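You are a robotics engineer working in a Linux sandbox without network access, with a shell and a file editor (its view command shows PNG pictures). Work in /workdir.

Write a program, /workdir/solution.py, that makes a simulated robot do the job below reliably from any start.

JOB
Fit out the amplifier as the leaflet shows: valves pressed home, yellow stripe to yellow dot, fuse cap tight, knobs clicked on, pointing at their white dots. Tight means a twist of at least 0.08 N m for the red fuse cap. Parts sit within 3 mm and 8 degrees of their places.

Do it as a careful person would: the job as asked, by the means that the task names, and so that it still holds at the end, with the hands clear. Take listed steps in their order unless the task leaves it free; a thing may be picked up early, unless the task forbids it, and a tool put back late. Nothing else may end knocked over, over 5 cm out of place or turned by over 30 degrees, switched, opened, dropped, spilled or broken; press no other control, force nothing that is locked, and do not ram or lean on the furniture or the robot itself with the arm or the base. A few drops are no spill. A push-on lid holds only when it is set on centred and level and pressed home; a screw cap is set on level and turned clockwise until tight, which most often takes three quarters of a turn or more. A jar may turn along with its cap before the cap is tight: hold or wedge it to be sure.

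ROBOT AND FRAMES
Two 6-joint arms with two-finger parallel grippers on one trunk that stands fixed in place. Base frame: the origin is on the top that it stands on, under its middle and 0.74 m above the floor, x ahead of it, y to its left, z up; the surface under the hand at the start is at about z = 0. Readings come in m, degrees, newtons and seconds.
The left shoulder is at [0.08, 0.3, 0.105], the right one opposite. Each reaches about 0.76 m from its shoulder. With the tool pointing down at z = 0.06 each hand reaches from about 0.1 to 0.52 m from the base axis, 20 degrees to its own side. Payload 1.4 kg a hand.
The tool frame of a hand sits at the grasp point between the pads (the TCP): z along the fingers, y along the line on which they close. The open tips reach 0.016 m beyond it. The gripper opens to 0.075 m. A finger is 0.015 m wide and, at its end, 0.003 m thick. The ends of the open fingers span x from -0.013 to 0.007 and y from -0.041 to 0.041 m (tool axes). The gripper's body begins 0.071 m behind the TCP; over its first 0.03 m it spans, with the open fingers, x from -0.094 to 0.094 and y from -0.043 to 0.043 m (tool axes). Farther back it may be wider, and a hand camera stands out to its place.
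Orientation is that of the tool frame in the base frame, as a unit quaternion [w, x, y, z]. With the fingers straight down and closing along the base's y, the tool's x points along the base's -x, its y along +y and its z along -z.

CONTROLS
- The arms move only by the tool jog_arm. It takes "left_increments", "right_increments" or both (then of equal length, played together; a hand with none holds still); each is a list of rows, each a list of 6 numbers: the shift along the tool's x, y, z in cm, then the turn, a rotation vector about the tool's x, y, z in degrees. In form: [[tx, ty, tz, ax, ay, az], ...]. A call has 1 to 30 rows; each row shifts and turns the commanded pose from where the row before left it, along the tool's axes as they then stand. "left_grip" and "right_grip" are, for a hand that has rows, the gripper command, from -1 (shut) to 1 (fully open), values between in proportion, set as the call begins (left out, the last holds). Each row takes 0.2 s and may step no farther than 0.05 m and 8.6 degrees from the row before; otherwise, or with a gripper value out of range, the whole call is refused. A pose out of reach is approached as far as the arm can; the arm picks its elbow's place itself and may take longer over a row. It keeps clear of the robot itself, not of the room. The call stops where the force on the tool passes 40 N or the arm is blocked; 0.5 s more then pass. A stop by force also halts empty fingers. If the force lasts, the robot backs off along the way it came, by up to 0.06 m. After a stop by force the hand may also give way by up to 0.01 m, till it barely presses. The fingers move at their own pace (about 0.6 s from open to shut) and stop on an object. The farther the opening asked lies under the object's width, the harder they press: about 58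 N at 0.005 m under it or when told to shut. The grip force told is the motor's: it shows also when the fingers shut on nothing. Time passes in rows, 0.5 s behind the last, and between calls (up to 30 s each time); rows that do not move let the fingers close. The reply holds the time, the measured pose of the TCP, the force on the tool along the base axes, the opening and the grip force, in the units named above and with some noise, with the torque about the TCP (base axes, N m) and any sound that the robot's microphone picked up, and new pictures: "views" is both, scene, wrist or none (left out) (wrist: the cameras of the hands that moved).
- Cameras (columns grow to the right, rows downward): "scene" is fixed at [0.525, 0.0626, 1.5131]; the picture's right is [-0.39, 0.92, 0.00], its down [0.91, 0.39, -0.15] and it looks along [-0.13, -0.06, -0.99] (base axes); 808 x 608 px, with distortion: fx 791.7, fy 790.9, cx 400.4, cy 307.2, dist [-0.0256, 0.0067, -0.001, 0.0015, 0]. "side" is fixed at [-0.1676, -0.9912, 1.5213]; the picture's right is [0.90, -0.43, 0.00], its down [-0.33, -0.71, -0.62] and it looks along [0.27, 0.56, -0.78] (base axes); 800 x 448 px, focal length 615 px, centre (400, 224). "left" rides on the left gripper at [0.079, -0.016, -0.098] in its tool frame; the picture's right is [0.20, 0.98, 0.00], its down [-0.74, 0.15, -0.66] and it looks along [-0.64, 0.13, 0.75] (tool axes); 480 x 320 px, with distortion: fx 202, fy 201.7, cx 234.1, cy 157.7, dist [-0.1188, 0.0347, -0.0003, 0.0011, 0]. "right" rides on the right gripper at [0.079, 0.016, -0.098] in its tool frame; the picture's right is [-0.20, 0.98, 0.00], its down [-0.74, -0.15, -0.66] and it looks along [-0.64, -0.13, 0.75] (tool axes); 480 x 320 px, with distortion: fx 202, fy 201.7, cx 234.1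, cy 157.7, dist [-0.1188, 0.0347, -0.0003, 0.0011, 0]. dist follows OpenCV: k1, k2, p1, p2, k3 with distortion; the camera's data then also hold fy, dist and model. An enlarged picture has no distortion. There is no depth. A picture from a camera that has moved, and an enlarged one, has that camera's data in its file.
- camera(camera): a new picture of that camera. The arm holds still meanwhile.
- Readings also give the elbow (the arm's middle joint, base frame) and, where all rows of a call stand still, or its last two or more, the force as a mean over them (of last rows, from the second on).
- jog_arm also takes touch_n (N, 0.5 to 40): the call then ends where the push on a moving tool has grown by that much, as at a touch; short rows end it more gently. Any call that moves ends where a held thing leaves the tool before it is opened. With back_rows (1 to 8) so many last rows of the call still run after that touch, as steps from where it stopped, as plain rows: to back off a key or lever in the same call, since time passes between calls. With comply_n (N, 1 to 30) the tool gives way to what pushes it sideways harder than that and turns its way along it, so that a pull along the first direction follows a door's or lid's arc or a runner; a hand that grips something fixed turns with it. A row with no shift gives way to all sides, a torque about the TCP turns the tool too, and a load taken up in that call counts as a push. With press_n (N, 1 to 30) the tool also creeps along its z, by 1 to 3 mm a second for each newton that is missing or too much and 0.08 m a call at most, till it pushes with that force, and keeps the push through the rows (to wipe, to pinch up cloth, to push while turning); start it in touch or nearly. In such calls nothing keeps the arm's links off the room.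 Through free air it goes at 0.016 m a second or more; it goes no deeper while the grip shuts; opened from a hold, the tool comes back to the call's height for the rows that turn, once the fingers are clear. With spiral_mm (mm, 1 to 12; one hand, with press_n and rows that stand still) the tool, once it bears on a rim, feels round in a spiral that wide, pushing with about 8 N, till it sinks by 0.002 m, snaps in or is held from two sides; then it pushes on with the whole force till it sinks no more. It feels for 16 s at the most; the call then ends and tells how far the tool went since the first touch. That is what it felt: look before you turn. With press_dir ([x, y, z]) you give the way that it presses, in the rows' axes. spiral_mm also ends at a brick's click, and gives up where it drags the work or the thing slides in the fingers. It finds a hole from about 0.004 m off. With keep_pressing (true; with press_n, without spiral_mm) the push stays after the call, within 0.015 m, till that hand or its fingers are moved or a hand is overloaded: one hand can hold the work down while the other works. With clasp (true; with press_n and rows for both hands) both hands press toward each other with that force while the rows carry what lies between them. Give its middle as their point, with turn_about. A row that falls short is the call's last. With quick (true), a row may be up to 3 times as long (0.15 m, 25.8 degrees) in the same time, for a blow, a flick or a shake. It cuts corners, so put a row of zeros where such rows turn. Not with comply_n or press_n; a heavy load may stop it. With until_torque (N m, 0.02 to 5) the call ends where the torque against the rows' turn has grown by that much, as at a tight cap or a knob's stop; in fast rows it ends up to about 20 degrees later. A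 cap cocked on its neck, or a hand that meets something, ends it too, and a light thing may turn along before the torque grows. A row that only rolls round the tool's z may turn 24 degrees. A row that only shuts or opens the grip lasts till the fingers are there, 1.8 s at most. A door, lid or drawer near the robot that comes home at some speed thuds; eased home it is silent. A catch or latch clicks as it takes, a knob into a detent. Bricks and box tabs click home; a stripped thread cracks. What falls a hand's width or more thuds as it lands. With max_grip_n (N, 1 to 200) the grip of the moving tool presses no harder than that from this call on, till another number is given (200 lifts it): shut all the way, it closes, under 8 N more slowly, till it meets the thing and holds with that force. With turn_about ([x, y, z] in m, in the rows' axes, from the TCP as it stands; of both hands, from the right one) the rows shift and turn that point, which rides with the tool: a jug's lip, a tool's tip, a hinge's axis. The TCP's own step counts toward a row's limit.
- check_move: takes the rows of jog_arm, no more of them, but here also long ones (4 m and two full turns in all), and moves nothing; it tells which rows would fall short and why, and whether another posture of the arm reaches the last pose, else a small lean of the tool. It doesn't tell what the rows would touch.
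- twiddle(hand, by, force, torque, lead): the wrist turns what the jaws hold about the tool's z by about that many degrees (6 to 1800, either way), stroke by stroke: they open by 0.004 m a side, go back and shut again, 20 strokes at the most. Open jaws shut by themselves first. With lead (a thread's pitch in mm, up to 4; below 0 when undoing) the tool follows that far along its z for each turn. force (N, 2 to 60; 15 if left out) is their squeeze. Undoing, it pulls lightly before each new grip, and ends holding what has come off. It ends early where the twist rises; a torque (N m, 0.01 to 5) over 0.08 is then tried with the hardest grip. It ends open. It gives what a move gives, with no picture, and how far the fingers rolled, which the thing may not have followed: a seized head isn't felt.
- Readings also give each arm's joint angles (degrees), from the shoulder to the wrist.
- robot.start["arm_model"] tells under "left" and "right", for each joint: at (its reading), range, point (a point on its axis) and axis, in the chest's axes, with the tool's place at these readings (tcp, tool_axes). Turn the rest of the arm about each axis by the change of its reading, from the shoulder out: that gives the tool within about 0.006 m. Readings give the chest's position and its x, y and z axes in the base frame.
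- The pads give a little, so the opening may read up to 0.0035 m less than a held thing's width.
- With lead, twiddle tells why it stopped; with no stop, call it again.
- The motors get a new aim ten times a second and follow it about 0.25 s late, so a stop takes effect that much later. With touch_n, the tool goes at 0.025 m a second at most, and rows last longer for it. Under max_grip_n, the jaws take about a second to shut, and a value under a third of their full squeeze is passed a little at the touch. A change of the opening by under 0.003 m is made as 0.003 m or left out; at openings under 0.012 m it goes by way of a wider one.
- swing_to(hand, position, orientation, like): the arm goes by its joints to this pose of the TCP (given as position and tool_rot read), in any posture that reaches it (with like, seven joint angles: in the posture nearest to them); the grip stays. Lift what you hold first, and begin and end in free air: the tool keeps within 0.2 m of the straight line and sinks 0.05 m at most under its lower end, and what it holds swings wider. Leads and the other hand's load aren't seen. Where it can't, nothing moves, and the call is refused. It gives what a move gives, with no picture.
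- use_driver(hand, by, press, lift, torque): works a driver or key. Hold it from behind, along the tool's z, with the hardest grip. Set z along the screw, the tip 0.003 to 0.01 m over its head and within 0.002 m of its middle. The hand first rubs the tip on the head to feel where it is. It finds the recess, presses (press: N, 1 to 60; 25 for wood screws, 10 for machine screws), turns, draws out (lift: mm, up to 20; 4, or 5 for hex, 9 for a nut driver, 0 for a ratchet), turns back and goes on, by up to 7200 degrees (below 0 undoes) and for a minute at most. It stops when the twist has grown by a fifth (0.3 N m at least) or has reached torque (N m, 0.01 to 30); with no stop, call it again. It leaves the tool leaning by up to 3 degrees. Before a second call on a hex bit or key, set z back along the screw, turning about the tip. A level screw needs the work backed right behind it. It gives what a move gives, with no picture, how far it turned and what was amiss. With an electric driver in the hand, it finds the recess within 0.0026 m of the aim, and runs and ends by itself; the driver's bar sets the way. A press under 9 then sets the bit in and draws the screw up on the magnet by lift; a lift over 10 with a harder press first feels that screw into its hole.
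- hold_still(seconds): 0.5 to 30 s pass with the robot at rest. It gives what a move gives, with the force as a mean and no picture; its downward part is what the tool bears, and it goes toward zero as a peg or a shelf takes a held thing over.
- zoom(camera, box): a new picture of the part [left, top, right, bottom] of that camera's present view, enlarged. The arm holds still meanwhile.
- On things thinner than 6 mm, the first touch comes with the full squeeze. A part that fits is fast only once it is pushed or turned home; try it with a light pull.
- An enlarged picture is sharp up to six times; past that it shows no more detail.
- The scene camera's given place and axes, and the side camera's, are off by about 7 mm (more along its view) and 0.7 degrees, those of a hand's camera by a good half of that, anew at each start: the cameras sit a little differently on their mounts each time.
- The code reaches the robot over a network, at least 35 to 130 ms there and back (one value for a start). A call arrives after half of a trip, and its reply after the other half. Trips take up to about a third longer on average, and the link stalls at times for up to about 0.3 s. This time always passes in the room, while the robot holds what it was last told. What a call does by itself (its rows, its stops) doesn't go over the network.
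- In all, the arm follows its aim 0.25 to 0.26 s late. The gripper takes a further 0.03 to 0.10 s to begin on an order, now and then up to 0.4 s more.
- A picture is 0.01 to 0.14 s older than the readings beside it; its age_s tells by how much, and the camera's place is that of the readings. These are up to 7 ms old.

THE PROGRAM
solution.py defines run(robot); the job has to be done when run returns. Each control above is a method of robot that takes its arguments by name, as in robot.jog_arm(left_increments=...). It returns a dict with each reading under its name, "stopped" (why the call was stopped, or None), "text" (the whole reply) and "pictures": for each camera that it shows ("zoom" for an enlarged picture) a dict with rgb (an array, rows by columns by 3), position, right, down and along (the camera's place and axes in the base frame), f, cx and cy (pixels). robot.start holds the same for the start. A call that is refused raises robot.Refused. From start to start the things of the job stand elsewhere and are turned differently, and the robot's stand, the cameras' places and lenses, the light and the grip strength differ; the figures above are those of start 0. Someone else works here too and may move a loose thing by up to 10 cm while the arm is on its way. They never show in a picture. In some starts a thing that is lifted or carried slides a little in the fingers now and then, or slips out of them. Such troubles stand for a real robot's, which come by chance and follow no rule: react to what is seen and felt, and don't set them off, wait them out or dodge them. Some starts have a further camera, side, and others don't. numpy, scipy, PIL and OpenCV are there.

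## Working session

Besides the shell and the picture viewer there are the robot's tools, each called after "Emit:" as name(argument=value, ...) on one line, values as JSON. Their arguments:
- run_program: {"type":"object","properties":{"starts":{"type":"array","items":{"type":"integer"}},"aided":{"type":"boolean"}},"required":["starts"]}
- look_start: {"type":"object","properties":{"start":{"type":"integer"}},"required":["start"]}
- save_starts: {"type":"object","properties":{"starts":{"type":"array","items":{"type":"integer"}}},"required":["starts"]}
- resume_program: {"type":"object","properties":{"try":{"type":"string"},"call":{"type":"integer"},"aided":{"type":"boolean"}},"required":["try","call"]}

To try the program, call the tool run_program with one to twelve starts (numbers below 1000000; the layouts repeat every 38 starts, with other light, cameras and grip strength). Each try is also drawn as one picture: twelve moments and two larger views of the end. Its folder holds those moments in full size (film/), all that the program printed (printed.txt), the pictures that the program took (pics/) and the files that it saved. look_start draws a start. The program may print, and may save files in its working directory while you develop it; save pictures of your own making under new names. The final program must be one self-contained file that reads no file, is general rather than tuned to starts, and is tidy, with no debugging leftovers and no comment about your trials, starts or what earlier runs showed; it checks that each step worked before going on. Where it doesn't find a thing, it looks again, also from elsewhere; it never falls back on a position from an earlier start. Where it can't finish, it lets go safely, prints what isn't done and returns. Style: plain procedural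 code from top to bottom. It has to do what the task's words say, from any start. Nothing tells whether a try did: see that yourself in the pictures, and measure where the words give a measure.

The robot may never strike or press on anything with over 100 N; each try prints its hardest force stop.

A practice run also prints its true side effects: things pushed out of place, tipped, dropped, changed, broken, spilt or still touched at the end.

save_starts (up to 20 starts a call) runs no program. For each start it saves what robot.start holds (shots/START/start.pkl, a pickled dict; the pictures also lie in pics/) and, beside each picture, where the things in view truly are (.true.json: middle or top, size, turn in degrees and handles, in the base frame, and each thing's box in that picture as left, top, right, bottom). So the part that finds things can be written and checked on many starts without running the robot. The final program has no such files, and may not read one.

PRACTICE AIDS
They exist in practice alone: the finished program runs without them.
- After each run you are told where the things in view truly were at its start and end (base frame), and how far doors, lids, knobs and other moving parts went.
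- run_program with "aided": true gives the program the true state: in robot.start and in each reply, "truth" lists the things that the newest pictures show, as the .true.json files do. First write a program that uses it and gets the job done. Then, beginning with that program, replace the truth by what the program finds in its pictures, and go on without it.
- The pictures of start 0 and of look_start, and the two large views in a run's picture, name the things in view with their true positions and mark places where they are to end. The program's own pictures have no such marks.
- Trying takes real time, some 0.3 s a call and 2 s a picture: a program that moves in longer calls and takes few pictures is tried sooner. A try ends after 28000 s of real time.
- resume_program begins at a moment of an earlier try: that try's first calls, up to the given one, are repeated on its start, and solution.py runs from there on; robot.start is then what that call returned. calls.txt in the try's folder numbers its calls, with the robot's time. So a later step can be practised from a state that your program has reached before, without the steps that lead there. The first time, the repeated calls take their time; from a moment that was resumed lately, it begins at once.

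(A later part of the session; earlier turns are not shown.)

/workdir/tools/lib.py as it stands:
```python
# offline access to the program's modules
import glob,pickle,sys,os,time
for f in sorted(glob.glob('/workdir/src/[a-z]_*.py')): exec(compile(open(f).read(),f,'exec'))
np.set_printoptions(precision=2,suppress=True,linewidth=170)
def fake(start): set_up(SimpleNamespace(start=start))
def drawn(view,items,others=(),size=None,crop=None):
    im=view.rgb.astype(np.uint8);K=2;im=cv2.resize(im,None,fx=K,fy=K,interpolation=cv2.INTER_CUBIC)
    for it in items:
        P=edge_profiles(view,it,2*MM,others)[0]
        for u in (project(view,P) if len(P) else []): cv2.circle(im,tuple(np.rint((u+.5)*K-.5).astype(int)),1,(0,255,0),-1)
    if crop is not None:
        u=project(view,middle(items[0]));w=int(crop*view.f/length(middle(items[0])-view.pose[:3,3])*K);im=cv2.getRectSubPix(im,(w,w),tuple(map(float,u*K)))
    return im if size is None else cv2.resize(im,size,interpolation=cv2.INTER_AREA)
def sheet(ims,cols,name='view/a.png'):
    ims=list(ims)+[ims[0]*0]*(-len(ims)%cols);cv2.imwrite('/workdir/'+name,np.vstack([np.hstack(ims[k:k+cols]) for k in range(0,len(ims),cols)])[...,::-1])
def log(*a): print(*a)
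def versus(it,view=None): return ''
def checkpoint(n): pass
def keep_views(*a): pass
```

Emit:
run_program(starts=[320,321,322,323,324,325,326,327,328,329,330,331], aided=false)

```text
start 320: the program ran to its end; ended at 1813 s after 1094 calls; force stops 1, the hardest at 40 N; side effects: none; picture: runs/056_start320/film.png
truly, at the start (base frame, m): amplifier chassis middle [0.317, 0.062, 0.052], turned -173.0 degrees; screening can middle [0.097, -0.149, 0.04], turned -11.0 degrees; screening can middle [0.506, -0.194, 0.04], turned 4.0 degrees; cartridge fuse middle [0.426, -0.222, 0.02], turned -77.0 degrees; tall valve middle [0.219, 0.433, 0.015], turned 72.0 degrees; tall valve middle [0.352, 0.254, 0.057], turned -90.0 degrees; tall valve middle [0.376, 0.43, 0.015], turned 133.0 degrees; tall valve middle [0.602, 0.353, 0.015], turned 127.0 degrees; fat valve middle [0.58, 0.187, 0.023], turned 158.0 degrees; short valve middle [0.282, 0.254, 0.041], turned -90.0 degrees; short valve middle [0.413, -0.163, 0.041], turned -77.0 degrees; red fuse cap middle [0.312, -0.3, 0.013], turned -4.0 degrees; cream knob middle [0.261, -0.182, 0.009], turned 120.0 degrees; cream knob middle [0.088, -0.054, 0.009], turned -37.0 degrees; cream knob middle [0.237, -0.243, 0.009], turned 97.0 degrees; large valve block middle [0.352, 0.287, 0.009], turned -90.0 degrees
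truly, at the end (base frame, m): amplifier chassis middle [0.317, 0.062, 0.052], turned -173.0 degrees; screening can middle [0.432, 0.134, 0.092], turned 127.0 degrees; screening can middle [0.37, 0.127, 0.092], turned -80.0 degrees; tall valve middle [0.383, 0.063, 0.105], turned -174.0 degrees; tall valve middle [0.441, 0.071, 0.105], turned -173.0 degrees; tall valve middle [0.268, 0.049, 0.105], turned -173.0 degrees; tall valve middle [0.325, 0.056, 0.105], turned -174.0 degrees; fat valve middle [0.2, 0.04, 0.111], turned -174.0 degrees; short valve middle [0.369, 0.126, 0.089], turned -173.0 degrees; short valve middle [0.432, 0.134, 0.089], turned -173.0 degrees; red fuse cap middle [0.313, 0.119, 0.076], turned 144.0 degrees; cream knob middle [0.266, 0.113, 0.065], turned -173.0 degrees; cream knob middle [0.184, 0.103, 0.065], turned -173.0 degrees; cream knob middle [0.225, 0.108, 0.065], turned -172.0 degrees; brass thumb nut middle [0.212, 0.72, 0.008], turned -90.0 degrees
507 s: fitted a tall valve
693 s: fitted a tall valve
853 s: fitted a tall valve
966 s: fitted a tall valve
1094 s: fitted a fat valve
1165 s: fitted a short valve
1236 s: fitted a short valve
1279 s: fitted a screening can
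1338 s: fitted a screening can
1379 s: fitted a fuse
1645 s: fitted a fuse cap
1703 s: fitted a knob
1746 s: fitted a knob
1802 s: fitted a knob

start 321: the program ran to its end; ended at 1616 s after 1010 calls; force stops 1, the hardest at 40 N; side effects: none; picture: runs/056_start321/film.png
truly, at the start (base frame, m): amplifier chassis middle [0.381, 0.137, 0.052], turned -91.0 degrees; screening can middle [0.455, -0.229, 0.04], turned 14.0 degrees; screening can middle [0.156, 0.091, 0.04], turned -47.0 degrees; cartridge fuse middle [0.43, -0.143, 0.02], turned -54.0 degrees; tall valve middle [0.183, 0.462, 0.057], turned -103.0 degrees; tall valve middle [0.236, 0.382, 0.057], turned -103.0 degrees; tall valve middle [0.251, 0.447, 0.057], turned -103.0 degrees; tall valve middle [0.545, 0.477, 0.015], turned -108.0 degrees; fat valve middle [0.574, 0.324, 0.023], turned 105.0 degrees; short valve middle [0.168, 0.398, 0.041], turned -103.0 degrees; short valve middle [0.492, -0.091, 0.016], turned 138.0 degrees; red fuse cap middle [0.375, -0.261, 0.013], turned -38.0 degrees; cream knob middle [0.299, -0.112, 0.009], turned 95.0 degrees; cream knob middle [0.215, 0.026, 0.009], turned -8.0 degrees; cream knob middle [0.213, -0.04, 0.009], turned -80.0 degrees; small valve block middle [0.41, -0.116, 0.009], turned -54.0 degrees
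truly, at the end (base frame, m): amplifier chassis middle [0.381, 0.137, 0.052], turned -91.0 degrees; screening can middle [0.326, 0.198, 0.092], turned 73.0 degrees; screening can middle [0.326, 0.262, 0.092], turned 61.0 degrees; tall valve middle [0.389, 0.261, 0.105], turned -92.0 degrees; tall valve middle [0.389, 0.203, 0.105], turned -91.0 degrees; tall valve middle [0.389, 0.145, 0.105], turned -91.0 degrees; tall valve middle [0.388, 0.087, 0.105], turned -93.0 degrees; fat valve middle [0.388, 0.019, 0.111], turned -91.0 degrees; short valve middle [0.325, 0.262, 0.089], turned -90.0 degrees; short valve middle [0.326, 0.198, 0.089], turned -92.0 degrees; red fuse cap middle [0.325, 0.142, 0.076], turned 81.0 degrees; cream knob middle [0.323, 0.012, 0.065], turned -91.0 degrees; cream knob middle [0.324, 0.053, 0.065], turned -92.0 degrees; cream knob middle [0.324, 0.094, 0.065], turned -90.0 degrees; large valve block middle [0.244, 0.414, 0.009], turned -103.0 degrees
322 s: fitted a tall valve
387 s: fitted a tall valve
452 s: fitted a tall valve
568 s: fitted a tall valve
751 s: fitted a fat valve
817 s: fitted a short valve
1002 s: fitted a short valve
1046 s: fitted a screening can
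1094 s: fitted a screening can
1135 s: fitted a fuse
1464 s: fitted a fuse cap
1503 s: fitted a knob
1552 s: fitted a knob
1603 s: fitted a knob

start 322: the program ran to its end; ended at 1827 s after 1103 calls; force stops 0; side effects: none; picture: runs/056_start322/film.png
truly, at the start (base frame, m): amplifier chassis middle [0.361, 0.133, 0.052], turned 180.0 degrees; screening can middle [0.134, -0.122, 0.04], turned -120.0 degrees; screening can middle [0.459, -0.247, 0.04], turned -144.0 degrees; cartridge fuse middle [0.411, -0.093, 0.02], turned -98.0 degrees; tall valve middle [0.255, 0.451, 0.015], turned 42.0 degrees; tall valve middle [0.36, 0.319, 0.057], turned -90.0 degrees; tall valve middle [0.36, 0.385, 0.057], turned -90.0 degrees; tall valve middle [0.463, 0.465, 0.015], turned 50.0 degrees; fat valve middle [0.529, 0.371, 0.021], turned -1.0 degrees; short valve middle [0.304, 0.276, 0.016], turned -56.0 degrees; short valve middle [0.477, -0.057, 0.016], turned 35.0 degrees; red fuse cap middle [0.381, -0.181, 0.013], turned -177.0 degrees; cream knob middle [0.291, -0.094, 0.009], turned 99.0 degrees; cream knob middle [0.273, -0.031, 0.009], turned -122.0 degrees; cream knob middle [0.215, -0.038, 0.009], turned -37.0 degrees; large valve block middle [0.36, 0.352, 0.009], turned -90.0 degrees
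truly, at the end (base frame, m): amplifier chassis middle [0.361, 0.133, 0.052], turned 180.0 degrees; screening can middle [0.486, 0.19, 0.092], turned 21.0 degrees; screening can middle [0.421, 0.19, 0.092], turned 147.0 degrees; tall valve middle [0.369, 0.125, 0.105], turned -180.0 degrees; tall valve middle [0.485, 0.126, 0.105], turned -180.0 degrees; tall valve middle [0.427, 0.126, 0.105], turned 180.0 degrees; tall valve middle [0.311, 0.125, 0.105], turned -180.0 degrees; fat valve middle [0.243, 0.125, 0.111], turned 180.0 degrees; short valve middle [0.422, 0.191, 0.089], turned 179.0 degrees; short valve middle [0.486, 0.19, 0.089], turned 179.0 degrees; red fuse cap middle [0.366, 0.19, 0.076], turned -136.0 degrees; cream knob middle [0.236, 0.191, 0.065], turned 179.0 degrees; cream knob middle [0.318, 0.19, 0.065], turned -180.0 degrees; cream knob middle [0.277, 0.191, 0.065], turned 180.0 degrees; brass thumb nut middle [0.212, 0.77, 0.008], turned -90.0 degrees
289 s: fitted a tall valve
353 s: fitted a tall valve
471 s: fitted a tall valve
675 s: fitted a tall valve
795 s: fitted a fat valve
1024 s: fitted a short valve
1194 s: fitted a short valve
1247 s: fitted a screening can
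1254 s: the screening can is not where it was; looking again
1373 s: fitted a screening can
1423 s: fitted a fuse
1682 s: fitted a fuse cap
1731 s: fitted a knob
1777 s: fitted a knob
1820 s: fitted a knob

start 323: the program ran to its end; ended at 1612 s after 973 calls; force stops 0; side effects: none; picture: runs/056_start323/film.png
truly, at the start (base frame, m): amplifier chassis middle [0.39, 0.147, 0.052], turned -87.0 degrees; screening can middle [0.148, -0.12, 0.04], turned 146.0 degrees; screening can middle [0.218, 0.12, 0.04], turned 65.0 degrees; cartridge fuse middle [0.408, -0.195, 0.02], turned -75.0 degrees; tall valve middle [0.161, 0.438, 0.015], turned 133.0 degrees; tall valve middle [0.36, 0.369, 0.057], turned -90.0 degrees; tall valve middle [0.31, 0.546, 0.015], turned -94.0 degrees; tall valve middle [0.589, 0.462, 0.015], turned 63.0 degrees; fat valve middle [0.43, 0.369, 0.062], turned -90.0 degrees; short valve middle [0.29, 0.369, 0.041], turned -90.0 degrees; short valve middle [0.396, -0.067, 0.016], turned -37.0 degrees; red fuse cap middle [0.23, -0.199, 0.013], turned 33.0 degrees; cream knob middle [0.201, 0.05, 0.009], turned -178.0 degrees; cream knob middle [0.334, -0.065, 0.009], turned 2.0 degrees; cream knob middle [0.284, -0.102, 0.009], turned -113.0 degrees; large valve block middle [0.36, 0.402, 0.009], turned -90.0 degrees
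truly, at the end (base frame, m): amplifier chassis middle [0.39, 0.147, 0.052], turned -87.0 degrees; screening can middle [0.328, 0.268, 0.092], turned -70.0 degrees; screening can middle [0.331, 0.204, 0.092], turned 137.0 degrees; tall valve middle [0.395, 0.213, 0.105], turned -87.0 degrees; tall valve middle [0.393, 0.271, 0.105], turned -88.0 degrees; tall valve middle [0.397, 0.155, 0.105], turned -86.0 degrees; tall valve middle [0.399, 0.097, 0.105], turned -87.0 degrees; fat valve middle [0.402, 0.029, 0.11], turned -88.0 degrees; short valve middle [0.328, 0.268, 0.089], turned -89.0 degrees; short valve middle [0.33, 0.204, 0.089], turned -87.0 degrees; red fuse cap middle [0.333, 0.148, 0.076], turned -158.0 degrees; cream knob middle [0.337, 0.059, 0.065], turned -87.0 degrees; cream knob middle [0.339, 0.018, 0.065], turned -87.0 degrees; cream knob middle [0.335, 0.1, 0.065], turned -87.0 degrees
312 s: fitted a tall valve
428 s: fitted a tall valve
543 s: fitted a tall valve
738 s: fitted a tall valve
802 s: fitted a fat valve
859 s: fitted a short valve
998 s: fitted a short valve
1037 s: fitted a screening can
1075 s: fitted a screening can
1119 s: fitted a fuse
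1429 s: fitted a fuse cap
1449 s: the knob is not where it was; looking again
1509 s: fitted a knob
1549 s: fitted a knob
1601 s: fitted a knob

start 324: the program ran to its end; ended at 1745 s after 1044 calls; force stops 0; side effects: none; picture: runs/056_start324/film.png
truly, at the start (base frame, m): amplifier chassis middle [0.335, -0.01, 0.052], turned -90.0 degrees; screening can middle [0.14, -0.06, 0.04], turned 38.0 degrees; screening can middle [0.208, -0.389, 0.04], turned -28.0 degrees; cartridge fuse middle [0.338, -0.333, 0.02], turned -82.0 degrees; tall valve middle [0.314, 0.38, 0.015], turned 51.0 degrees; tall valve middle [0.31, 0.219, 0.057], turned -90.0 degrees; tall valve middle [0.31, 0.285, 0.057], turned -90.0 degrees; tall valve middle [0.513, 0.24, 0.015], turned -134.0 degrees; fat valve middle [0.488, 0.085, 0.023], turned 163.0 degrees; short valve middle [0.24, 0.219, 0.041], turned -90.0 degrees; short valve middle [0.419, -0.242, 0.016], turned -52.0 degrees; red fuse cap middle [0.162, -0.301, 0.013], turned 134.0 degrees; cream knob middle [0.309, -0.211, 0.009], turned -92.0 degrees; cream knob middle [0.244, -0.222, 0.009], turned 94.0 degrees; cream knob middle [0.11, -0.159, 0.009], turned 86.0 degrees; small valve block middle [0.334, -0.3, 0.009], turned -82.0 degrees
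truly, at the end (base frame, m): amplifier chassis middle [0.335, -0.01, 0.052], turned -90.0 degrees; screening can middle [0.278, 0.114, 0.092], turned 161.0 degrees; screening can middle [0.277, 0.051, 0.092], turned -30.0 degrees; tall valve middle [0.342, -0.002, 0.105], turned -90.0 degrees; tall valve middle [0.342, 0.056, 0.105], turned -90.0 degrees; tall valve middle [0.342, 0.114, 0.105], turned -91.0 degrees; tall valve middle [0.343, -0.06, 0.105], turned -88.0 degrees; fat valve middle [0.343, -0.128, 0.111], turned -90.0 degrees; short valve middle [0.278, 0.114, 0.089], turned -91.0 degrees; short valve middle [0.278, 0.05, 0.089], turned -89.0 degrees; red fuse cap middle [0.278, -0.006, 0.076], turned -109.0 degrees; cream knob middle [0.278, -0.095, 0.065], turned -91.0 degrees; cream knob middle [0.278, -0.054, 0.065], turned -92.0 degrees; cream knob middle [0.278, -0.136, 0.065], turned -89.0 degrees
329 s: fitted a tall valve
383 s: fitted a tall valve
547 s: fitted a tall valve
727 s: fitted a tall valve
874 s: the fat valve is not where it was; looking again
970 s: fitted a fat valve
1035 s: fitted a short valve
1153 s: fitted a short valve
1212 s: fitted a screening can
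1259 s: fitted a screening can
1290 s: fitted a fuse
1586 s: fitted a fuse cap
1634 s: fitted a knob
1683 s: fitted a knob
1739 s: fitted a knob

start 325: the program ran to its end; ended at 1703 s after 1080 calls; force stops 0; side effects: none; picture: runs/056_start325/film.png
truly, at the start (base frame, m): amplifier chassis middle [0.373, 0.129, 0.052], turned -88.0 degrees; screening can middle [0.087, -0.099, 0.04], turned -133.0 degrees; screening can middle [0.277, -0.275, 0.04], turned -128.0 degrees; cartridge fuse middle [0.38, -0.17, 0.02], turned -94.0 degrees; tall valve middle [0.202, 0.478, 0.015], turned 83.0 degrees; tall valve middle [0.29, 0.363, 0.057], turned -93.0 degrees; tall valve middle [0.293, 0.429, 0.057], turned -93.0 degrees; tall valve middle [0.504, 0.527, 0.015], turned -141.0 degrees; fat valve middle [0.618, 0.345, 0.023], turned 132.0 degrees; short valve middle [0.22, 0.367, 0.041], turned -93.0 degrees; short valve middle [0.383, -0.11, 0.041], turned -94.0 degrees; red fuse cap middle [0.242, -0.12, 0.013], turned 22.0 degrees; cream knob middle [0.19, -0.05, 0.009], turned -61.0 degrees; cream knob middle [0.219, 0.01, 0.009], turned 12.0 degrees; cream knob middle [0.105, 0.0, 0.009], turned -61.0 degrees; small valve block middle [0.382, -0.137, 0.009], turned -94.0 degrees
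truly, at the end (base frame, m): amplifier chassis middle [0.373, 0.129, 0.052], turned -88.0 degrees; screening can middle [0.312, 0.252, 0.092], turned 18.0 degrees; screening can middle [0.314, 0.187, 0.092], turned -10.0 degrees; tall valve middle [0.38, 0.138, 0.105], turned -87.0 degrees; tall valve middle [0.377, 0.253, 0.105], turned -88.0 degrees; tall valve middle [0.379, 0.195, 0.105], turned -88.0 degrees; tall valve middle [0.381, 0.08, 0.105], turned -89.0 degrees; fat valve middle [0.383, 0.012, 0.111], turned -89.0 degrees; short valve middle [0.314, 0.188, 0.089], turned -89.0 degrees; short valve middle [0.312, 0.252, 0.089], turned -90.0 degrees; red fuse cap middle [0.315, 0.132, 0.076], turned -102.0 degrees; cream knob middle [0.317, 0.084, 0.065], turned -88.0 degrees; cream knob middle [0.319, 0.002, 0.065], turned -89.0 degrees; cream knob middle [0.318, 0.043, 0.065], turned -88.0 degrees; large valve block middle [0.291, 0.396, 0.009], turned -93.0 degrees
332 s: fitted a tall valve
387 s: fitted a tall valve
590 s: fitted a tall valve
693 s: fitted a tall valve
808 s: the fat valve is not where it was; looking again
878 s: fitted a fat valve
963 s: fitted a short valve
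1019 s: fitted a short valve
1061 s: fitted a screening can
1100 s: fitted a screening can
1280 s: fitted a fuse
1575 s: fitted a fuse cap
1613 s: fitted a knob
1652 s: fitted a knob
1691 s: fitted a knob

start 326: the program ran to its end; ended at 1609 s after 947 calls; force stops 1, the hardest at 40 N; side effects: none; picture: runs/056_start326/film.png
truly, at the start (base frame, m): amplifier chassis middle [0.335, -0.01, 0.052], turned -90.0 degrees; screening can middle [0.426, -0.387, 0.04], turned -165.0 degrees; screening can middle [0.186, -0.392, 0.04], turned 179.0 degrees; cartridge fuse middle [0.367, -0.29, 0.02], turned -75.0 degrees; tall valve middle [0.24, 0.285, 0.057], turned -90.0 degrees; tall valve middle [0.354, 0.17, 0.051], turned 81.0 degrees; tall valve middle [0.293, 0.366, 0.015], turned 46.0 degrees; tall valve middle [0.514, 0.338, 0.015], turned 40.0 degrees; fat valve middle [0.517, 0.189, 0.023], turned 161.0 degrees; short valve middle [0.24, 0.219, 0.041], turned -90.0 degrees; short valve middle [0.351, -0.232, 0.041], turned -75.0 degrees; red fuse cap middle [0.182, -0.264, 0.013], turned 74.0 degrees; cream knob middle [0.25, -0.227, 0.009], turned -75.0 degrees; cream knob middle [0.11, -0.193, 0.009], turned 153.0 degrees; cream knob middle [0.171, -0.161, 0.009], turned 8.0 degrees; small valve block middle [0.358, -0.258, 0.009], turned -75.0 degrees
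truly, at the end (base frame, m): amplifier chassis middle [0.335, -0.01, 0.052], turned -90.0 degrees; screening can middle [0.278, 0.049, 0.092], turned -110.0 degrees; screening can middle [0.278, 0.115, 0.092], turned -45.0 degrees; tall valve middle [0.343, 0.114, 0.105], turned -90.0 degrees; tall valve middle [0.343, 0.056, 0.105], turned -91.0 degrees; tall valve middle [0.342, -0.06, 0.105], turned -90.0 degrees; tall valve middle [0.342, -0.002, 0.105], turned -92.0 degrees; fat valve middle [0.342, -0.128, 0.111], turned -91.0 degrees; short valve middle [0.278, 0.05, 0.089], turned -89.0 degrees; short valve middle [0.278, 0.114, 0.089], turned -90.0 degrees; red fuse cap middle [0.278, -0.006, 0.076], turned -56.0 degrees; cream knob middle [0.278, -0.054, 0.065], turned -90.0 degrees; cream knob middle [0.278, -0.136, 0.065], turned -92.0 degrees; cream knob middle [0.278, -0.095, 0.065], turned -88.0 degrees; brass thumb nut middle [0.162, 0.67, 0.008], turned -90.0 degrees
390 s: fitted a tall valve
444 s: fitted a tall valve
607 s: fitted a tall valve
746 s: fitted a tall valve
879 s: fitted a fat valve
935 s: fitted a short valve
1008 s: fitted a short valve
1065 s: fitted a screening can
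1108 s: fitted a screening can
1140 s: fitted a fuse
1434 s: fitted a fuse cap
1491 s: fitted a knob
1553 s: fitted a knob
1600 s: fitted a knob

start 327: the program ran to its end; ended at 1821 s after 1031 calls; force stops 0; side effects: none; picture: runs/056_start327/film.png
truly, at the start (base frame, m): amplifier chassis middle [0.375, -0.157, 0.052], turned -92.0 degrees; screening can middle [0.453, -0.541, 0.04], turned 107.0 degrees; screening can middle [0.202, -0.112, 0.04], turned -57.0 degrees; tall valve middle [0.1, 0.113, 0.015], turned 109.0 degrees; tall valve middle [0.275, 0.093, 0.057], turned -76.0 degrees; tall valve middle [0.258, 0.157, 0.057], turned -76.0 degrees; tall valve middle [0.546, 0.186, 0.015], turned 141.0 degrees; fat valve middle [0.442, 0.139, 0.023], turned -77.0 degrees; short valve middle [0.207, 0.076, 0.041], turned -76.0 degrees; short valve middle [0.464, -0.415, 0.016], turned -93.0 degrees; red fuse cap middle [0.386, -0.53, 0.013], turned -13.0 degrees; cream knob middle [0.303, -0.408, 0.009], turned 51.0 degrees; cream knob middle [0.224, -0.291, 0.009], turned -158.0 degrees; cream knob middle [0.243, -0.461, 0.009], turned -58.0 degrees; white f key middle [0.39, 0.316, 0.011], turned -90.0 degrees; black key middle [0.416, 0.359, 0.017], turned -90.0 degrees
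truly, at the end (base frame, m): amplifier chassis middle [0.375, -0.157, 0.052], turned -92.0 degrees; screening can middle [0.32, -0.094, 0.092], turned 160.0 degrees; screening can middle [0.323, -0.031, 0.092], turned -89.0 degrees; tall valve middle [0.382, -0.149, 0.105], turned -92.0 degrees; tall valve middle [0.387, -0.033, 0.105], turned -93.0 degrees; tall valve middle [0.385, -0.091, 0.105], turned -91.0 degrees; tall valve middle [0.38, -0.207, 0.105], turned -94.0 degrees; fat valve middle [0.377, -0.275, 0.11], turned -93.0 degrees; short valve middle [0.323, -0.031, 0.089], turned -93.0 degrees; short valve middle [0.32, -0.095, 0.089], turned -93.0 degrees; red fuse cap middle [0.318, -0.151, 0.076], turned 135.0 degrees; cream knob middle [0.315, -0.24, 0.065], turned -93.0 degrees; cream knob middle [0.313, -0.281, 0.065], turned -94.0 degrees; cream knob middle [0.316, -0.199, 0.065], turned -91.0 degrees; brass thumb nut middle [0.212, 0.52, 0.008], turned -90.0 degrees; key stop rail middle [0.21, 0.69, 0.007], turned -90.0 degrees
338 s: fitted a tall valve
408 s: fitted a tall valve
589 s: fitted a tall valve
826 s: fitted a tall valve
957 s: the fat valve is not where it was; looking again
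1051 s: fitted a fat valve
1109 s: fitted a short valve
1302 s: fitted a short valve
1333 s: fitted a screening can
1376 s: fitted a screening can
1406 s: fitted a fuse
1664 s: fitted a fuse cap
1711 s: fitted a knob
1759 s: fitted a knob
1815 s: fitted a knob

start 328: the program ran to its end; ended at 2068 s after 1235 calls; force stops 0; side effects: none; picture: runs/056_start328/film.png
truly, at the start (base frame, m): amplifier chassis middle [0.318, 0.167, 0.052], turned -164.0 degrees; screening can middle [0.381, -0.121, 0.04], turned -21.0 degrees; screening can middle [0.108, -0.117, 0.04], turned -82.0 degrees; cartridge fuse middle [0.482, -0.186, 0.02], turned -79.0 degrees; tall valve middle [0.269, 0.444, 0.057], turned -88.0 degrees; tall valve middle [0.341, 0.38, 0.057], turned -88.0 degrees; tall valve middle [0.323, 0.538, 0.015], turned 57.0 degrees; tall valve middle [0.506, 0.532, 0.015], turned 163.0 degrees; fat valve middle [0.572, 0.302, 0.023], turned -14.0 degrees; short valve middle [0.271, 0.378, 0.041], turned -88.0 degrees; short valve middle [0.478, -0.042, 0.016], turned -30.0 degrees; red fuse cap middle [0.35, -0.04, 0.013], turned 119.0 degrees; cream knob middle [0.295, -0.085, 0.009], turned -50.0 degrees; cream knob middle [0.224, -0.062, 0.009], turned -139.0 degrees; cream knob middle [0.181, -0.137, 0.009], turned 124.0 degrees; small valve block middle [0.476, -0.153, 0.009], turned -79.0 degrees
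truly, at the end (base frame, m): amplifier chassis middle [0.318, 0.167, 0.052], turned -164.0 degrees; screening can middle [0.361, 0.238, 0.092], turned -95.0 degrees; screening can middle [0.423, 0.256, 0.092], turned 69.0 degrees; tall valve middle [0.385, 0.174, 0.106], turned -160.0 degrees; tall valve middle [0.44, 0.193, 0.105], turned -164.0 degrees; tall valve middle [0.33, 0.158, 0.106], turned -160.0 degrees; tall valve middle [0.274, 0.141, 0.106], turned -165.0 degrees; fat valve middle [0.207, 0.126, 0.111], turned -165.0 degrees; short valve middle [0.422, 0.256, 0.089], turned -164.0 degrees; short valve middle [0.361, 0.238, 0.089], turned -165.0 degrees; red fuse cap middle [0.307, 0.223, 0.076], turned 26.0 degrees; cream knob middle [0.221, 0.199, 0.065], turned -164.0 degrees; cream knob middle [0.261, 0.21, 0.065], turned -165.0 degrees; cream knob middle [0.182, 0.188, 0.065], turned -165.0 degrees
290 s: fitted a tall valve
354 s: fitted a tall valve
521 s: fitted a tall valve
699 s: fitted a tall valve
933 s: fitted a fat valve
997 s: fitted a short valve
1070 s: the short valve is not where it was; looking again
1195 s: fitted a short valve
1247 s: fitted a screening can
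1294 s: fitted a screening can
1418 s: the fuse does not go in; looking again
1488 s: the fuse does not go down; looking again
1528 s: the fuse does not go down; looking again
1636 s: fitted a fuse
1922 s: fitted a fuse cap
1968 s: fitted a knob
2016 s: fitted a knob
2061 s: fitted a knob

start 329: the program ran to its end; ended at 1897 s after 1118 calls; force stops 0; side effects: none; picture: runs/056_start329/film.png
truly, at the start (base frame, m): amplifier chassis middle [0.336, 0.142, 0.052], turned 168.0 degrees; screening can middle [0.07, -0.058, 0.04], turned -84.0 degrees; screening can middle [0.116, -0.166, 0.04], turned 73.0 degrees; cartridge fuse middle [0.427, -0.156, 0.02], turned -94.0 degrees; tall valve middle [0.262, 0.506, 0.015], turned -133.0 degrees; tall valve middle [0.36, 0.369, 0.057], turned -90.0 degrees; tall valve middle [0.36, 0.435, 0.057], turned -90.0 degrees; tall valve middle [0.421, 0.552, 0.015], turned 93.0 degrees; fat valve middle [0.553, 0.391, 0.023], turned -140.0 degrees; short valve middle [0.283, 0.311, 0.016], turned -101.0 degrees; short valve middle [0.493, -0.074, 0.016], turned -25.0 degrees; red fuse cap middle [0.181, -0.075, 0.013], turned -17.0 degrees; cream knob middle [0.277, -0.034, 0.009], turned -97.0 degrees; cream knob middle [0.122, 0.078, 0.009], turned -172.0 degrees; cream knob middle [0.355, -0.195, 0.009], turned -93.0 degrees; large valve block middle [0.36, 0.402, 0.009], turned -90.0 degrees
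truly, at the end (base frame, m): amplifier chassis middle [0.336, 0.142, 0.052], turned 168.0 degrees; screening can middle [0.47, 0.172, 0.092], turned 28.0 degrees; screening can middle [0.407, 0.185, 0.092], turned 150.0 degrees; tall valve middle [0.286, 0.145, 0.105], turned 168.0 degrees; tall valve middle [0.456, 0.109, 0.105], turned 168.0 degrees; tall valve middle [0.399, 0.121, 0.105], turned 168.0 degrees; tall valve middle [0.343, 0.134, 0.105], turned 167.0 degrees; fat valve middle [0.219, 0.159, 0.111], turned 166.0 degrees; short valve middle [0.407, 0.185, 0.089], turned 166.0 degrees; short valve middle [0.469, 0.172, 0.089], turned 168.0 degrees; red fuse cap middle [0.352, 0.197, 0.076], turned 35.0 degrees; cream knob middle [0.305, 0.207, 0.065], turned 167.0 degrees; cream knob middle [0.225, 0.224, 0.065], turned 168.0 degrees; cream knob middle [0.265, 0.216, 0.065], turned 168.0 degrees
311 s: fitted a tall valve
379 s: fitted a tall valve
565 s: fitted a tall valve
671 s: fitted a tall valve
774 s: fitted a fat valve
916 s: fitted a short valve
1154 s: fitted a short valve
1173 s: the left arm stopped: row 3 (row 3: the arm would meet the other arm; short by 0.005 m and 0.0 degrees); looking again
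1228 s: fitted a screening can
1267 s: fitted a screening can
1373 s: fitted a fuse
1638 s: fitted a fuse cap
1691 s: fitted a knob
1785 s: fitted a knob
1891 s: fitted a knob

start 330: the program ran to its end; ended at 1797 s after 1124 calls; force stops 0; side effects: none; picture: runs/056_start330/film.png
truly, at the start (base frame, m): amplifier chassis middle [0.321, 0.083, 0.052], turned -174.0 degrees; screening can middle [0.088, 0.016, 0.04], turned -77.0 degrees; screening can middle [0.154, -0.202, 0.04], turned 176.0 degrees; cartridge fuse middle [0.4, -0.232, 0.02], turned -62.0 degrees; tall valve middle [0.354, 0.503, 0.016], turned -108.0 degrees; tall valve middle [0.481, 0.278, 0.057], turned -97.0 degrees; tall valve middle [0.25, 0.283, 0.016], turned 75.0 degrees; tall valve middle [0.418, 0.497, 0.016], turned 26.0 degrees; fat valve middle [0.593, 0.218, 0.021], turned -48.0 degrees; short valve middle [0.411, 0.287, 0.041], turned -97.0 degrees; short valve middle [0.465, -0.153, 0.016], turned 165.0 degrees; red fuse cap middle [0.228, -0.301, 0.013], turned 96.0 degrees; cream knob middle [0.328, -0.084, 0.009], turned -139.0 degrees; cream knob middle [0.16, -0.083, 0.009], turned -111.0 degrees; cream knob middle [0.105, -0.072, 0.009], turned 64.0 degrees; large valve block middle [0.485, 0.311, 0.009], turned -97.0 degrees
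truly, at the end (base frame, m): amplifier chassis middle [0.321, 0.083, 0.052], turned -174.0 degrees; screening can middle [0.375, 0.145, 0.092], turned -12.0 degrees; screening can middle [0.437, 0.153, 0.092], turned -105.0 degrees; tall valve middle [0.387, 0.083, 0.105], turned -172.0 degrees; tall valve middle [0.445, 0.089, 0.105], turned -172.0 degrees; tall valve middle [0.33, 0.076, 0.105], turned -176.0 degrees; tall valve middle [0.272, 0.069, 0.105], turned -173.0 degrees; fat valve middle [0.204, 0.063, 0.111], turned -173.0 degrees; short valve middle [0.438, 0.153, 0.089], turned -174.0 degrees; short valve middle [0.374, 0.146, 0.089], turned -174.0 degrees; red fuse cap middle [0.319, 0.14, 0.076], turned -153.0 degrees; cream knob middle [0.19, 0.126, 0.065], turned -177.0 degrees; cream knob middle [0.271, 0.135, 0.065], turned -174.0 degrees; cream knob middle [0.23, 0.13, 0.065], turned -175.0 degrees; brass thumb nut middle [0.212, 0.77, 0.008], turned -90.0 degrees
343 s: fitted a tall valve
448 s: fitted a tall valve
559 s: fitted a tall valve
664 s: fitted a tall valve
837 s: fitted a fat valve
891 s: fitted a short valve
1066 s: fitted a short valve
1114 s: fitted a screening can
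1149 s: fitted a screening can
1280 s: the fuse does not go in; looking again
1348 s: fitted a fuse
1617 s: fitted a fuse cap
1672 s: fitted a knob
1734 s: fitted a knob
1786 s: fitted a knob

start 331: the program ran to its end; ended at 1711 s after 1054 calls; force stops 1, the hardest at 40 N; side effects: none; picture: runs/056_start331/film.png
truly, at the start (base frame, m): amplifier chassis middle [0.347, 0.136, 0.052], turned -91.0 degrees; screening can middle [0.151, 0.1, 0.04], turned 41.0 degrees; screening can middle [0.305, -0.277, 0.04], turned -65.0 degrees; cartridge fuse middle [0.41, -0.138, 0.02], turned -77.0 degrees; tall valve middle [0.084, 0.461, 0.015], turned -90.0 degrees; tall valve middle [0.31, 0.369, 0.057], turned -90.0 degrees; tall valve middle [0.16, 0.467, 0.016], turned 75.0 degrees; tall valve middle [0.483, 0.433, 0.016], turned 107.0 degrees; fat valve middle [0.534, 0.351, 0.023], turned -37.0 degrees; short valve middle [0.24, 0.369, 0.041], turned -90.0 degrees; short valve middle [0.29, -0.127, 0.016], turned 21.0 degrees; red fuse cap middle [0.346, -0.221, 0.013], turned 84.0 degrees; cream knob middle [0.2, 0.012, 0.009], turned -77.0 degrees; cream knob middle [0.177, -0.035, 0.009], turned 24.0 degrees; cream knob middle [0.135, -0.087, 0.009], turned -51.0 degrees; large valve block middle [0.31, 0.402, 0.009], turned -90.0 degrees
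truly, at the end (base frame, m): amplifier chassis middle [0.347, 0.136, 0.052], turned -91.0 degrees; screening can middle [0.292, 0.261, 0.092], turned 123.0 degrees; screening can middle [0.291, 0.196, 0.092], turned -61.0 degrees; tall valve middle [0.353, 0.086, 0.105], turned -91.0 degrees; tall valve middle [0.355, 0.26, 0.105], turned -90.0 degrees; tall valve middle [0.355, 0.202, 0.105], turned -90.0 degrees; tall valve middle [0.354, 0.144, 0.105], turned -90.0 degrees; fat valve middle [0.353, 0.018, 0.111], turned -93.0 degrees; short valve middle [0.291, 0.261, 0.089], turned -92.0 degrees; short valve middle [0.29, 0.197, 0.089], turned -91.0 degrees; red fuse cap middle [0.29, 0.141, 0.076], turned -173.0 degrees; cream knob middle [0.289, 0.011, 0.065], turned -91.0 degrees; cream knob middle [0.289, 0.052, 0.065], turned -90.0 degrees; cream knob middle [0.29, 0.093, 0.065], turned -90.0 degrees; large valve block middle [0.31, 0.402, 0.009], turned -90.0 degrees; brass thumb nut middle [0.162, 0.82, 0.008], turned -90.0 degrees
300 s: fitted a tall valve
408 s: fitted a tall valve
581 s: fitted a tall valve
694 s: fitted a tall valve
905 s: fitted a fat valve
962 s: fitted a short valve
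1154 s: fitted a short valve
1190 s: fitted a screening can
1244 s: fitted a screening can
1285 s: fitted a fuse
1574 s: fitted a fuse cap
1616 s: fitted a knob
1658 s: fitted a knob
1699 s: fitted a knob
```

```bash
cd /workdir; cat /tmp/chk51.py | cut -c1-220 | head -40; ls runs/056_start328 runs/056_start328/film
```

```text
exec(open('/workdir/tools/lib.py').read())
D={266:"406 35 -90|c 349 95 92 0,c 349 159 92 0,t 412 43 105 -90,t 412 159 105 -90,t 413 -15 105 -92,t 412 101 105 -92,f 413 -83 111 -92,s 348 95 89 -90,s 348 159 89 -88,p 349 39 76 0,k 349 -9 65 -91,k 349 -50 65 -91,k 3
268:"335 -10 -90|c 278 114 92 0,c 278 50 92 0,t 343 -60 105 -89,t 342 114 105 -91,t 342 56 105 -89,t 342 -2 105 -90,f 342 -128 111 -91,s 278 114 89 -91,s 278 50 89 -90,p 278 -6 76 0,k 278 -136 65 -91,k 278 -54 65 -89,k 2
269:"290 23 6|c 236 -40 92 0,c 173 -48 92 0,t 339 36 105 5,t 166 17 105 6,t 281 30 105 7,t 224 23 105 6,f 406 44 111 6,s 173 -47 89 5,s 237 -40 89 7,p 292 -34 76 0,k 340 -28 65 6,k 422 -19 65 5,k 381 -24 65 7",
271:"385 140 -90|c 327 264 92 0,c 329 200 92 0,t 392 206 105 -88,t 392 264 105 -90,t 393 148 105 -90,t 392 90 105 -90,f 392 22 110 -89,s 328 264 89 -91,s 328 200 89 -90,p 328 144 76 0,k 328 14 65 -89,k 328 96 65 -89,k 32
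272:"385 -60 -90|c 329 63 92 0,c 328 1 92 0,t 392 -110 105 -89,t 392 64 105 -90,t 392 6 105 -87,t 392 -52 105 -90,f 392 -178 111 -92,s 328 64 89 -89,s 328 0 89 -90,p 328 -56 76 0,k 328 -145 65 -90,k 328 -104 65 -90,k 328
278:"476 43 -173|c 592 115 92 0,c 528 107 92 0,t 427 29 105 -174,t 600 51 105 -172,t 485 36 105 -171,t 542 44 105 -174,f 360 21 111 -175,s 592 115 89 -174,s 528 107 89 -173,p 473 100 76 0,k 425 94 65 -171,k 344 84 65 -17
280:"380 -56 -87|c 319 2 92 0,c 316 66 92 0,t 387 -47 105 -89,t 382 68 105 -88,t 383 11 105 -88,t 390 -105 106 -89,f 392 -173 110 -86,s 317 65 89 -88,s 320 1 89 -87,p 323 -54 76 0,k 329 -184 65 -87,k 327 -143 65 -87,k 32
290:"318 167 -164|c 362 238 92 0,c 421 256 92 0,t 440 194 105 -165,t 384 178 105 -163,t 328 161 105 -164,t 273 146 105 -164,f 207 128 111 -164,s 422 255 89 -164,s 361 238 89 -162,p 307 223 76 0,k 221 199 65 -165,k 261 21
295:"395 45 -85|c 328 163 92 0,c 334 100 92 0,t 391 169 105 -86,t 396 111 105 -85,t 402 53 105 -84,t 407 -4 105 -84,f 412 -72 110 -86,s 327 163 89 -86,s 333 99 89 -85,p 338 44 76 0,k 343 -4 65 -84,k 350 -86 65 -86,k 346 
297:"279 35 178|c 405 88 92 0,c 341 90 92 0,t 229 28 105 179,t 403 24 105 179,t 345 26 105 179,t 287 27 105 177,f 161 30 111 176,s 341 89 89 179,s 405 88 89 179,p 285 92 76 0,k 196 94 65 180,k 237 93 65 178,k 155 95 65 1
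298:"361 56 -92|c 309 181 92 0,c 307 118 92 0,t 371 122 105 -92,t 372 180 105 -92,t 368 64 105 -90,t 366 6 105 -93,f 364 -62 110 -94,s 308 182 89 -93,s 306 118 89 -94,p 304 62 76 0,k 301 -27 65 -93,k 302 14 65 -91,k 300 
303:"262 -63 -1|c 200 -120 92 0,c 137 -119 92 0,t 254 -56 105 -2,t 138 -54 105 0,t 196 -55 105 -4,t 312 -57 105 0,f 380 -58 110 0,s 137 -118 89 -1,s 201 -119 89 -2,p 257 -120 76 0,k 305 -121 65 -1,k 346 -122 65 0,k 387 -
K=dict(c='can',t='tall',f='fat',s='short',p='cap',k='knob');Z=dict(c=92,t=105,f=111,s=89,p=76,k=65)
for n,d in D.items():
    c,r=d.split('|');x,y,yaw=map(float,c.split());F=shift([x*MM,y*MM,0])@turn(2,yaw*DEG);rows=[];used=set();A=[];B=[]
    for e in r.split(','):
        k,*v=e.split();v=np.array(v,float);ss=[(i,(F@s)[:2,3]/MM) for i,(kind,s) in enumerate(seats()) if kind==K[k]]
        i,p=min(ss,key=lambda s:length(s[1]-v[:2]));used.add(i);A.append(p);B.append(v[:2]);rows.append([*(v[:2]-p),v[2]-Z[k],0 if k in 'cp' else wrap((v[3]-yaw)*DEG)/DEG])
    rows=np.array(rows);a,b=(np.array(P)@[1,1j] for P in (A,B));a,b=a-a.mean(),b-b.mean();w=(b*a.conj()).sum()
    print(n,len(used),'seats; max off %.1f mm (rigid fit %.1f), dz %.0f mm, spin %.0f deg'%(length(rows[:,:2]).max(),abs(b-a*w/abs(w)).max(),abs(rows[:,2]).max(),abs(rows[:,3]).max()))
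import re
ims=[]
for n in D:
    f=f'/workdir/runs/051_start{n}';T=[float(t) for t in re.findall(r'(\d+) s: fitted a fuse',open(f+'/printed.txt').read())]
    calls=[l.split() for l in open(f+'/calls.txt') if l[0].isdigit()];zs=[(int(c[0]),float(c[1])) for c in calls if c[3]=='zoom']
    pics=sorted(glob.glob(f+'/pics/*zoom*.png'),key=lambda p:int(re.findall(r'\d+',os.path.basename(p))[0]))
    for t in T:
        k=max(i for i,z in enumerate(zs) if z[1]<=t+.6)
        if len(pics)!=len(zs):print('count',n,len(pics),len(zs))
        im=cv2.resize(cv2.imread(pics[min(k,len(pics)-1)])[...,::-1],(255,170));cv2.putText(im,str(n),(4,18),0,.6,(255,255,0),2);ims.append(im)
sheet(ims,6)
runs/056_start328:
calls.txt
film
film.png
pics
printed.txt
solution.py

runs/056_start328/film:
00_0s.png
01_49s.png
02_103s.png
03_178s.png
04_296s.png
05_463s.png
06_748s.png
07_928s.png
08_1147s.png
09_1416s.png
10_1751s.png
11_2068s.png
```

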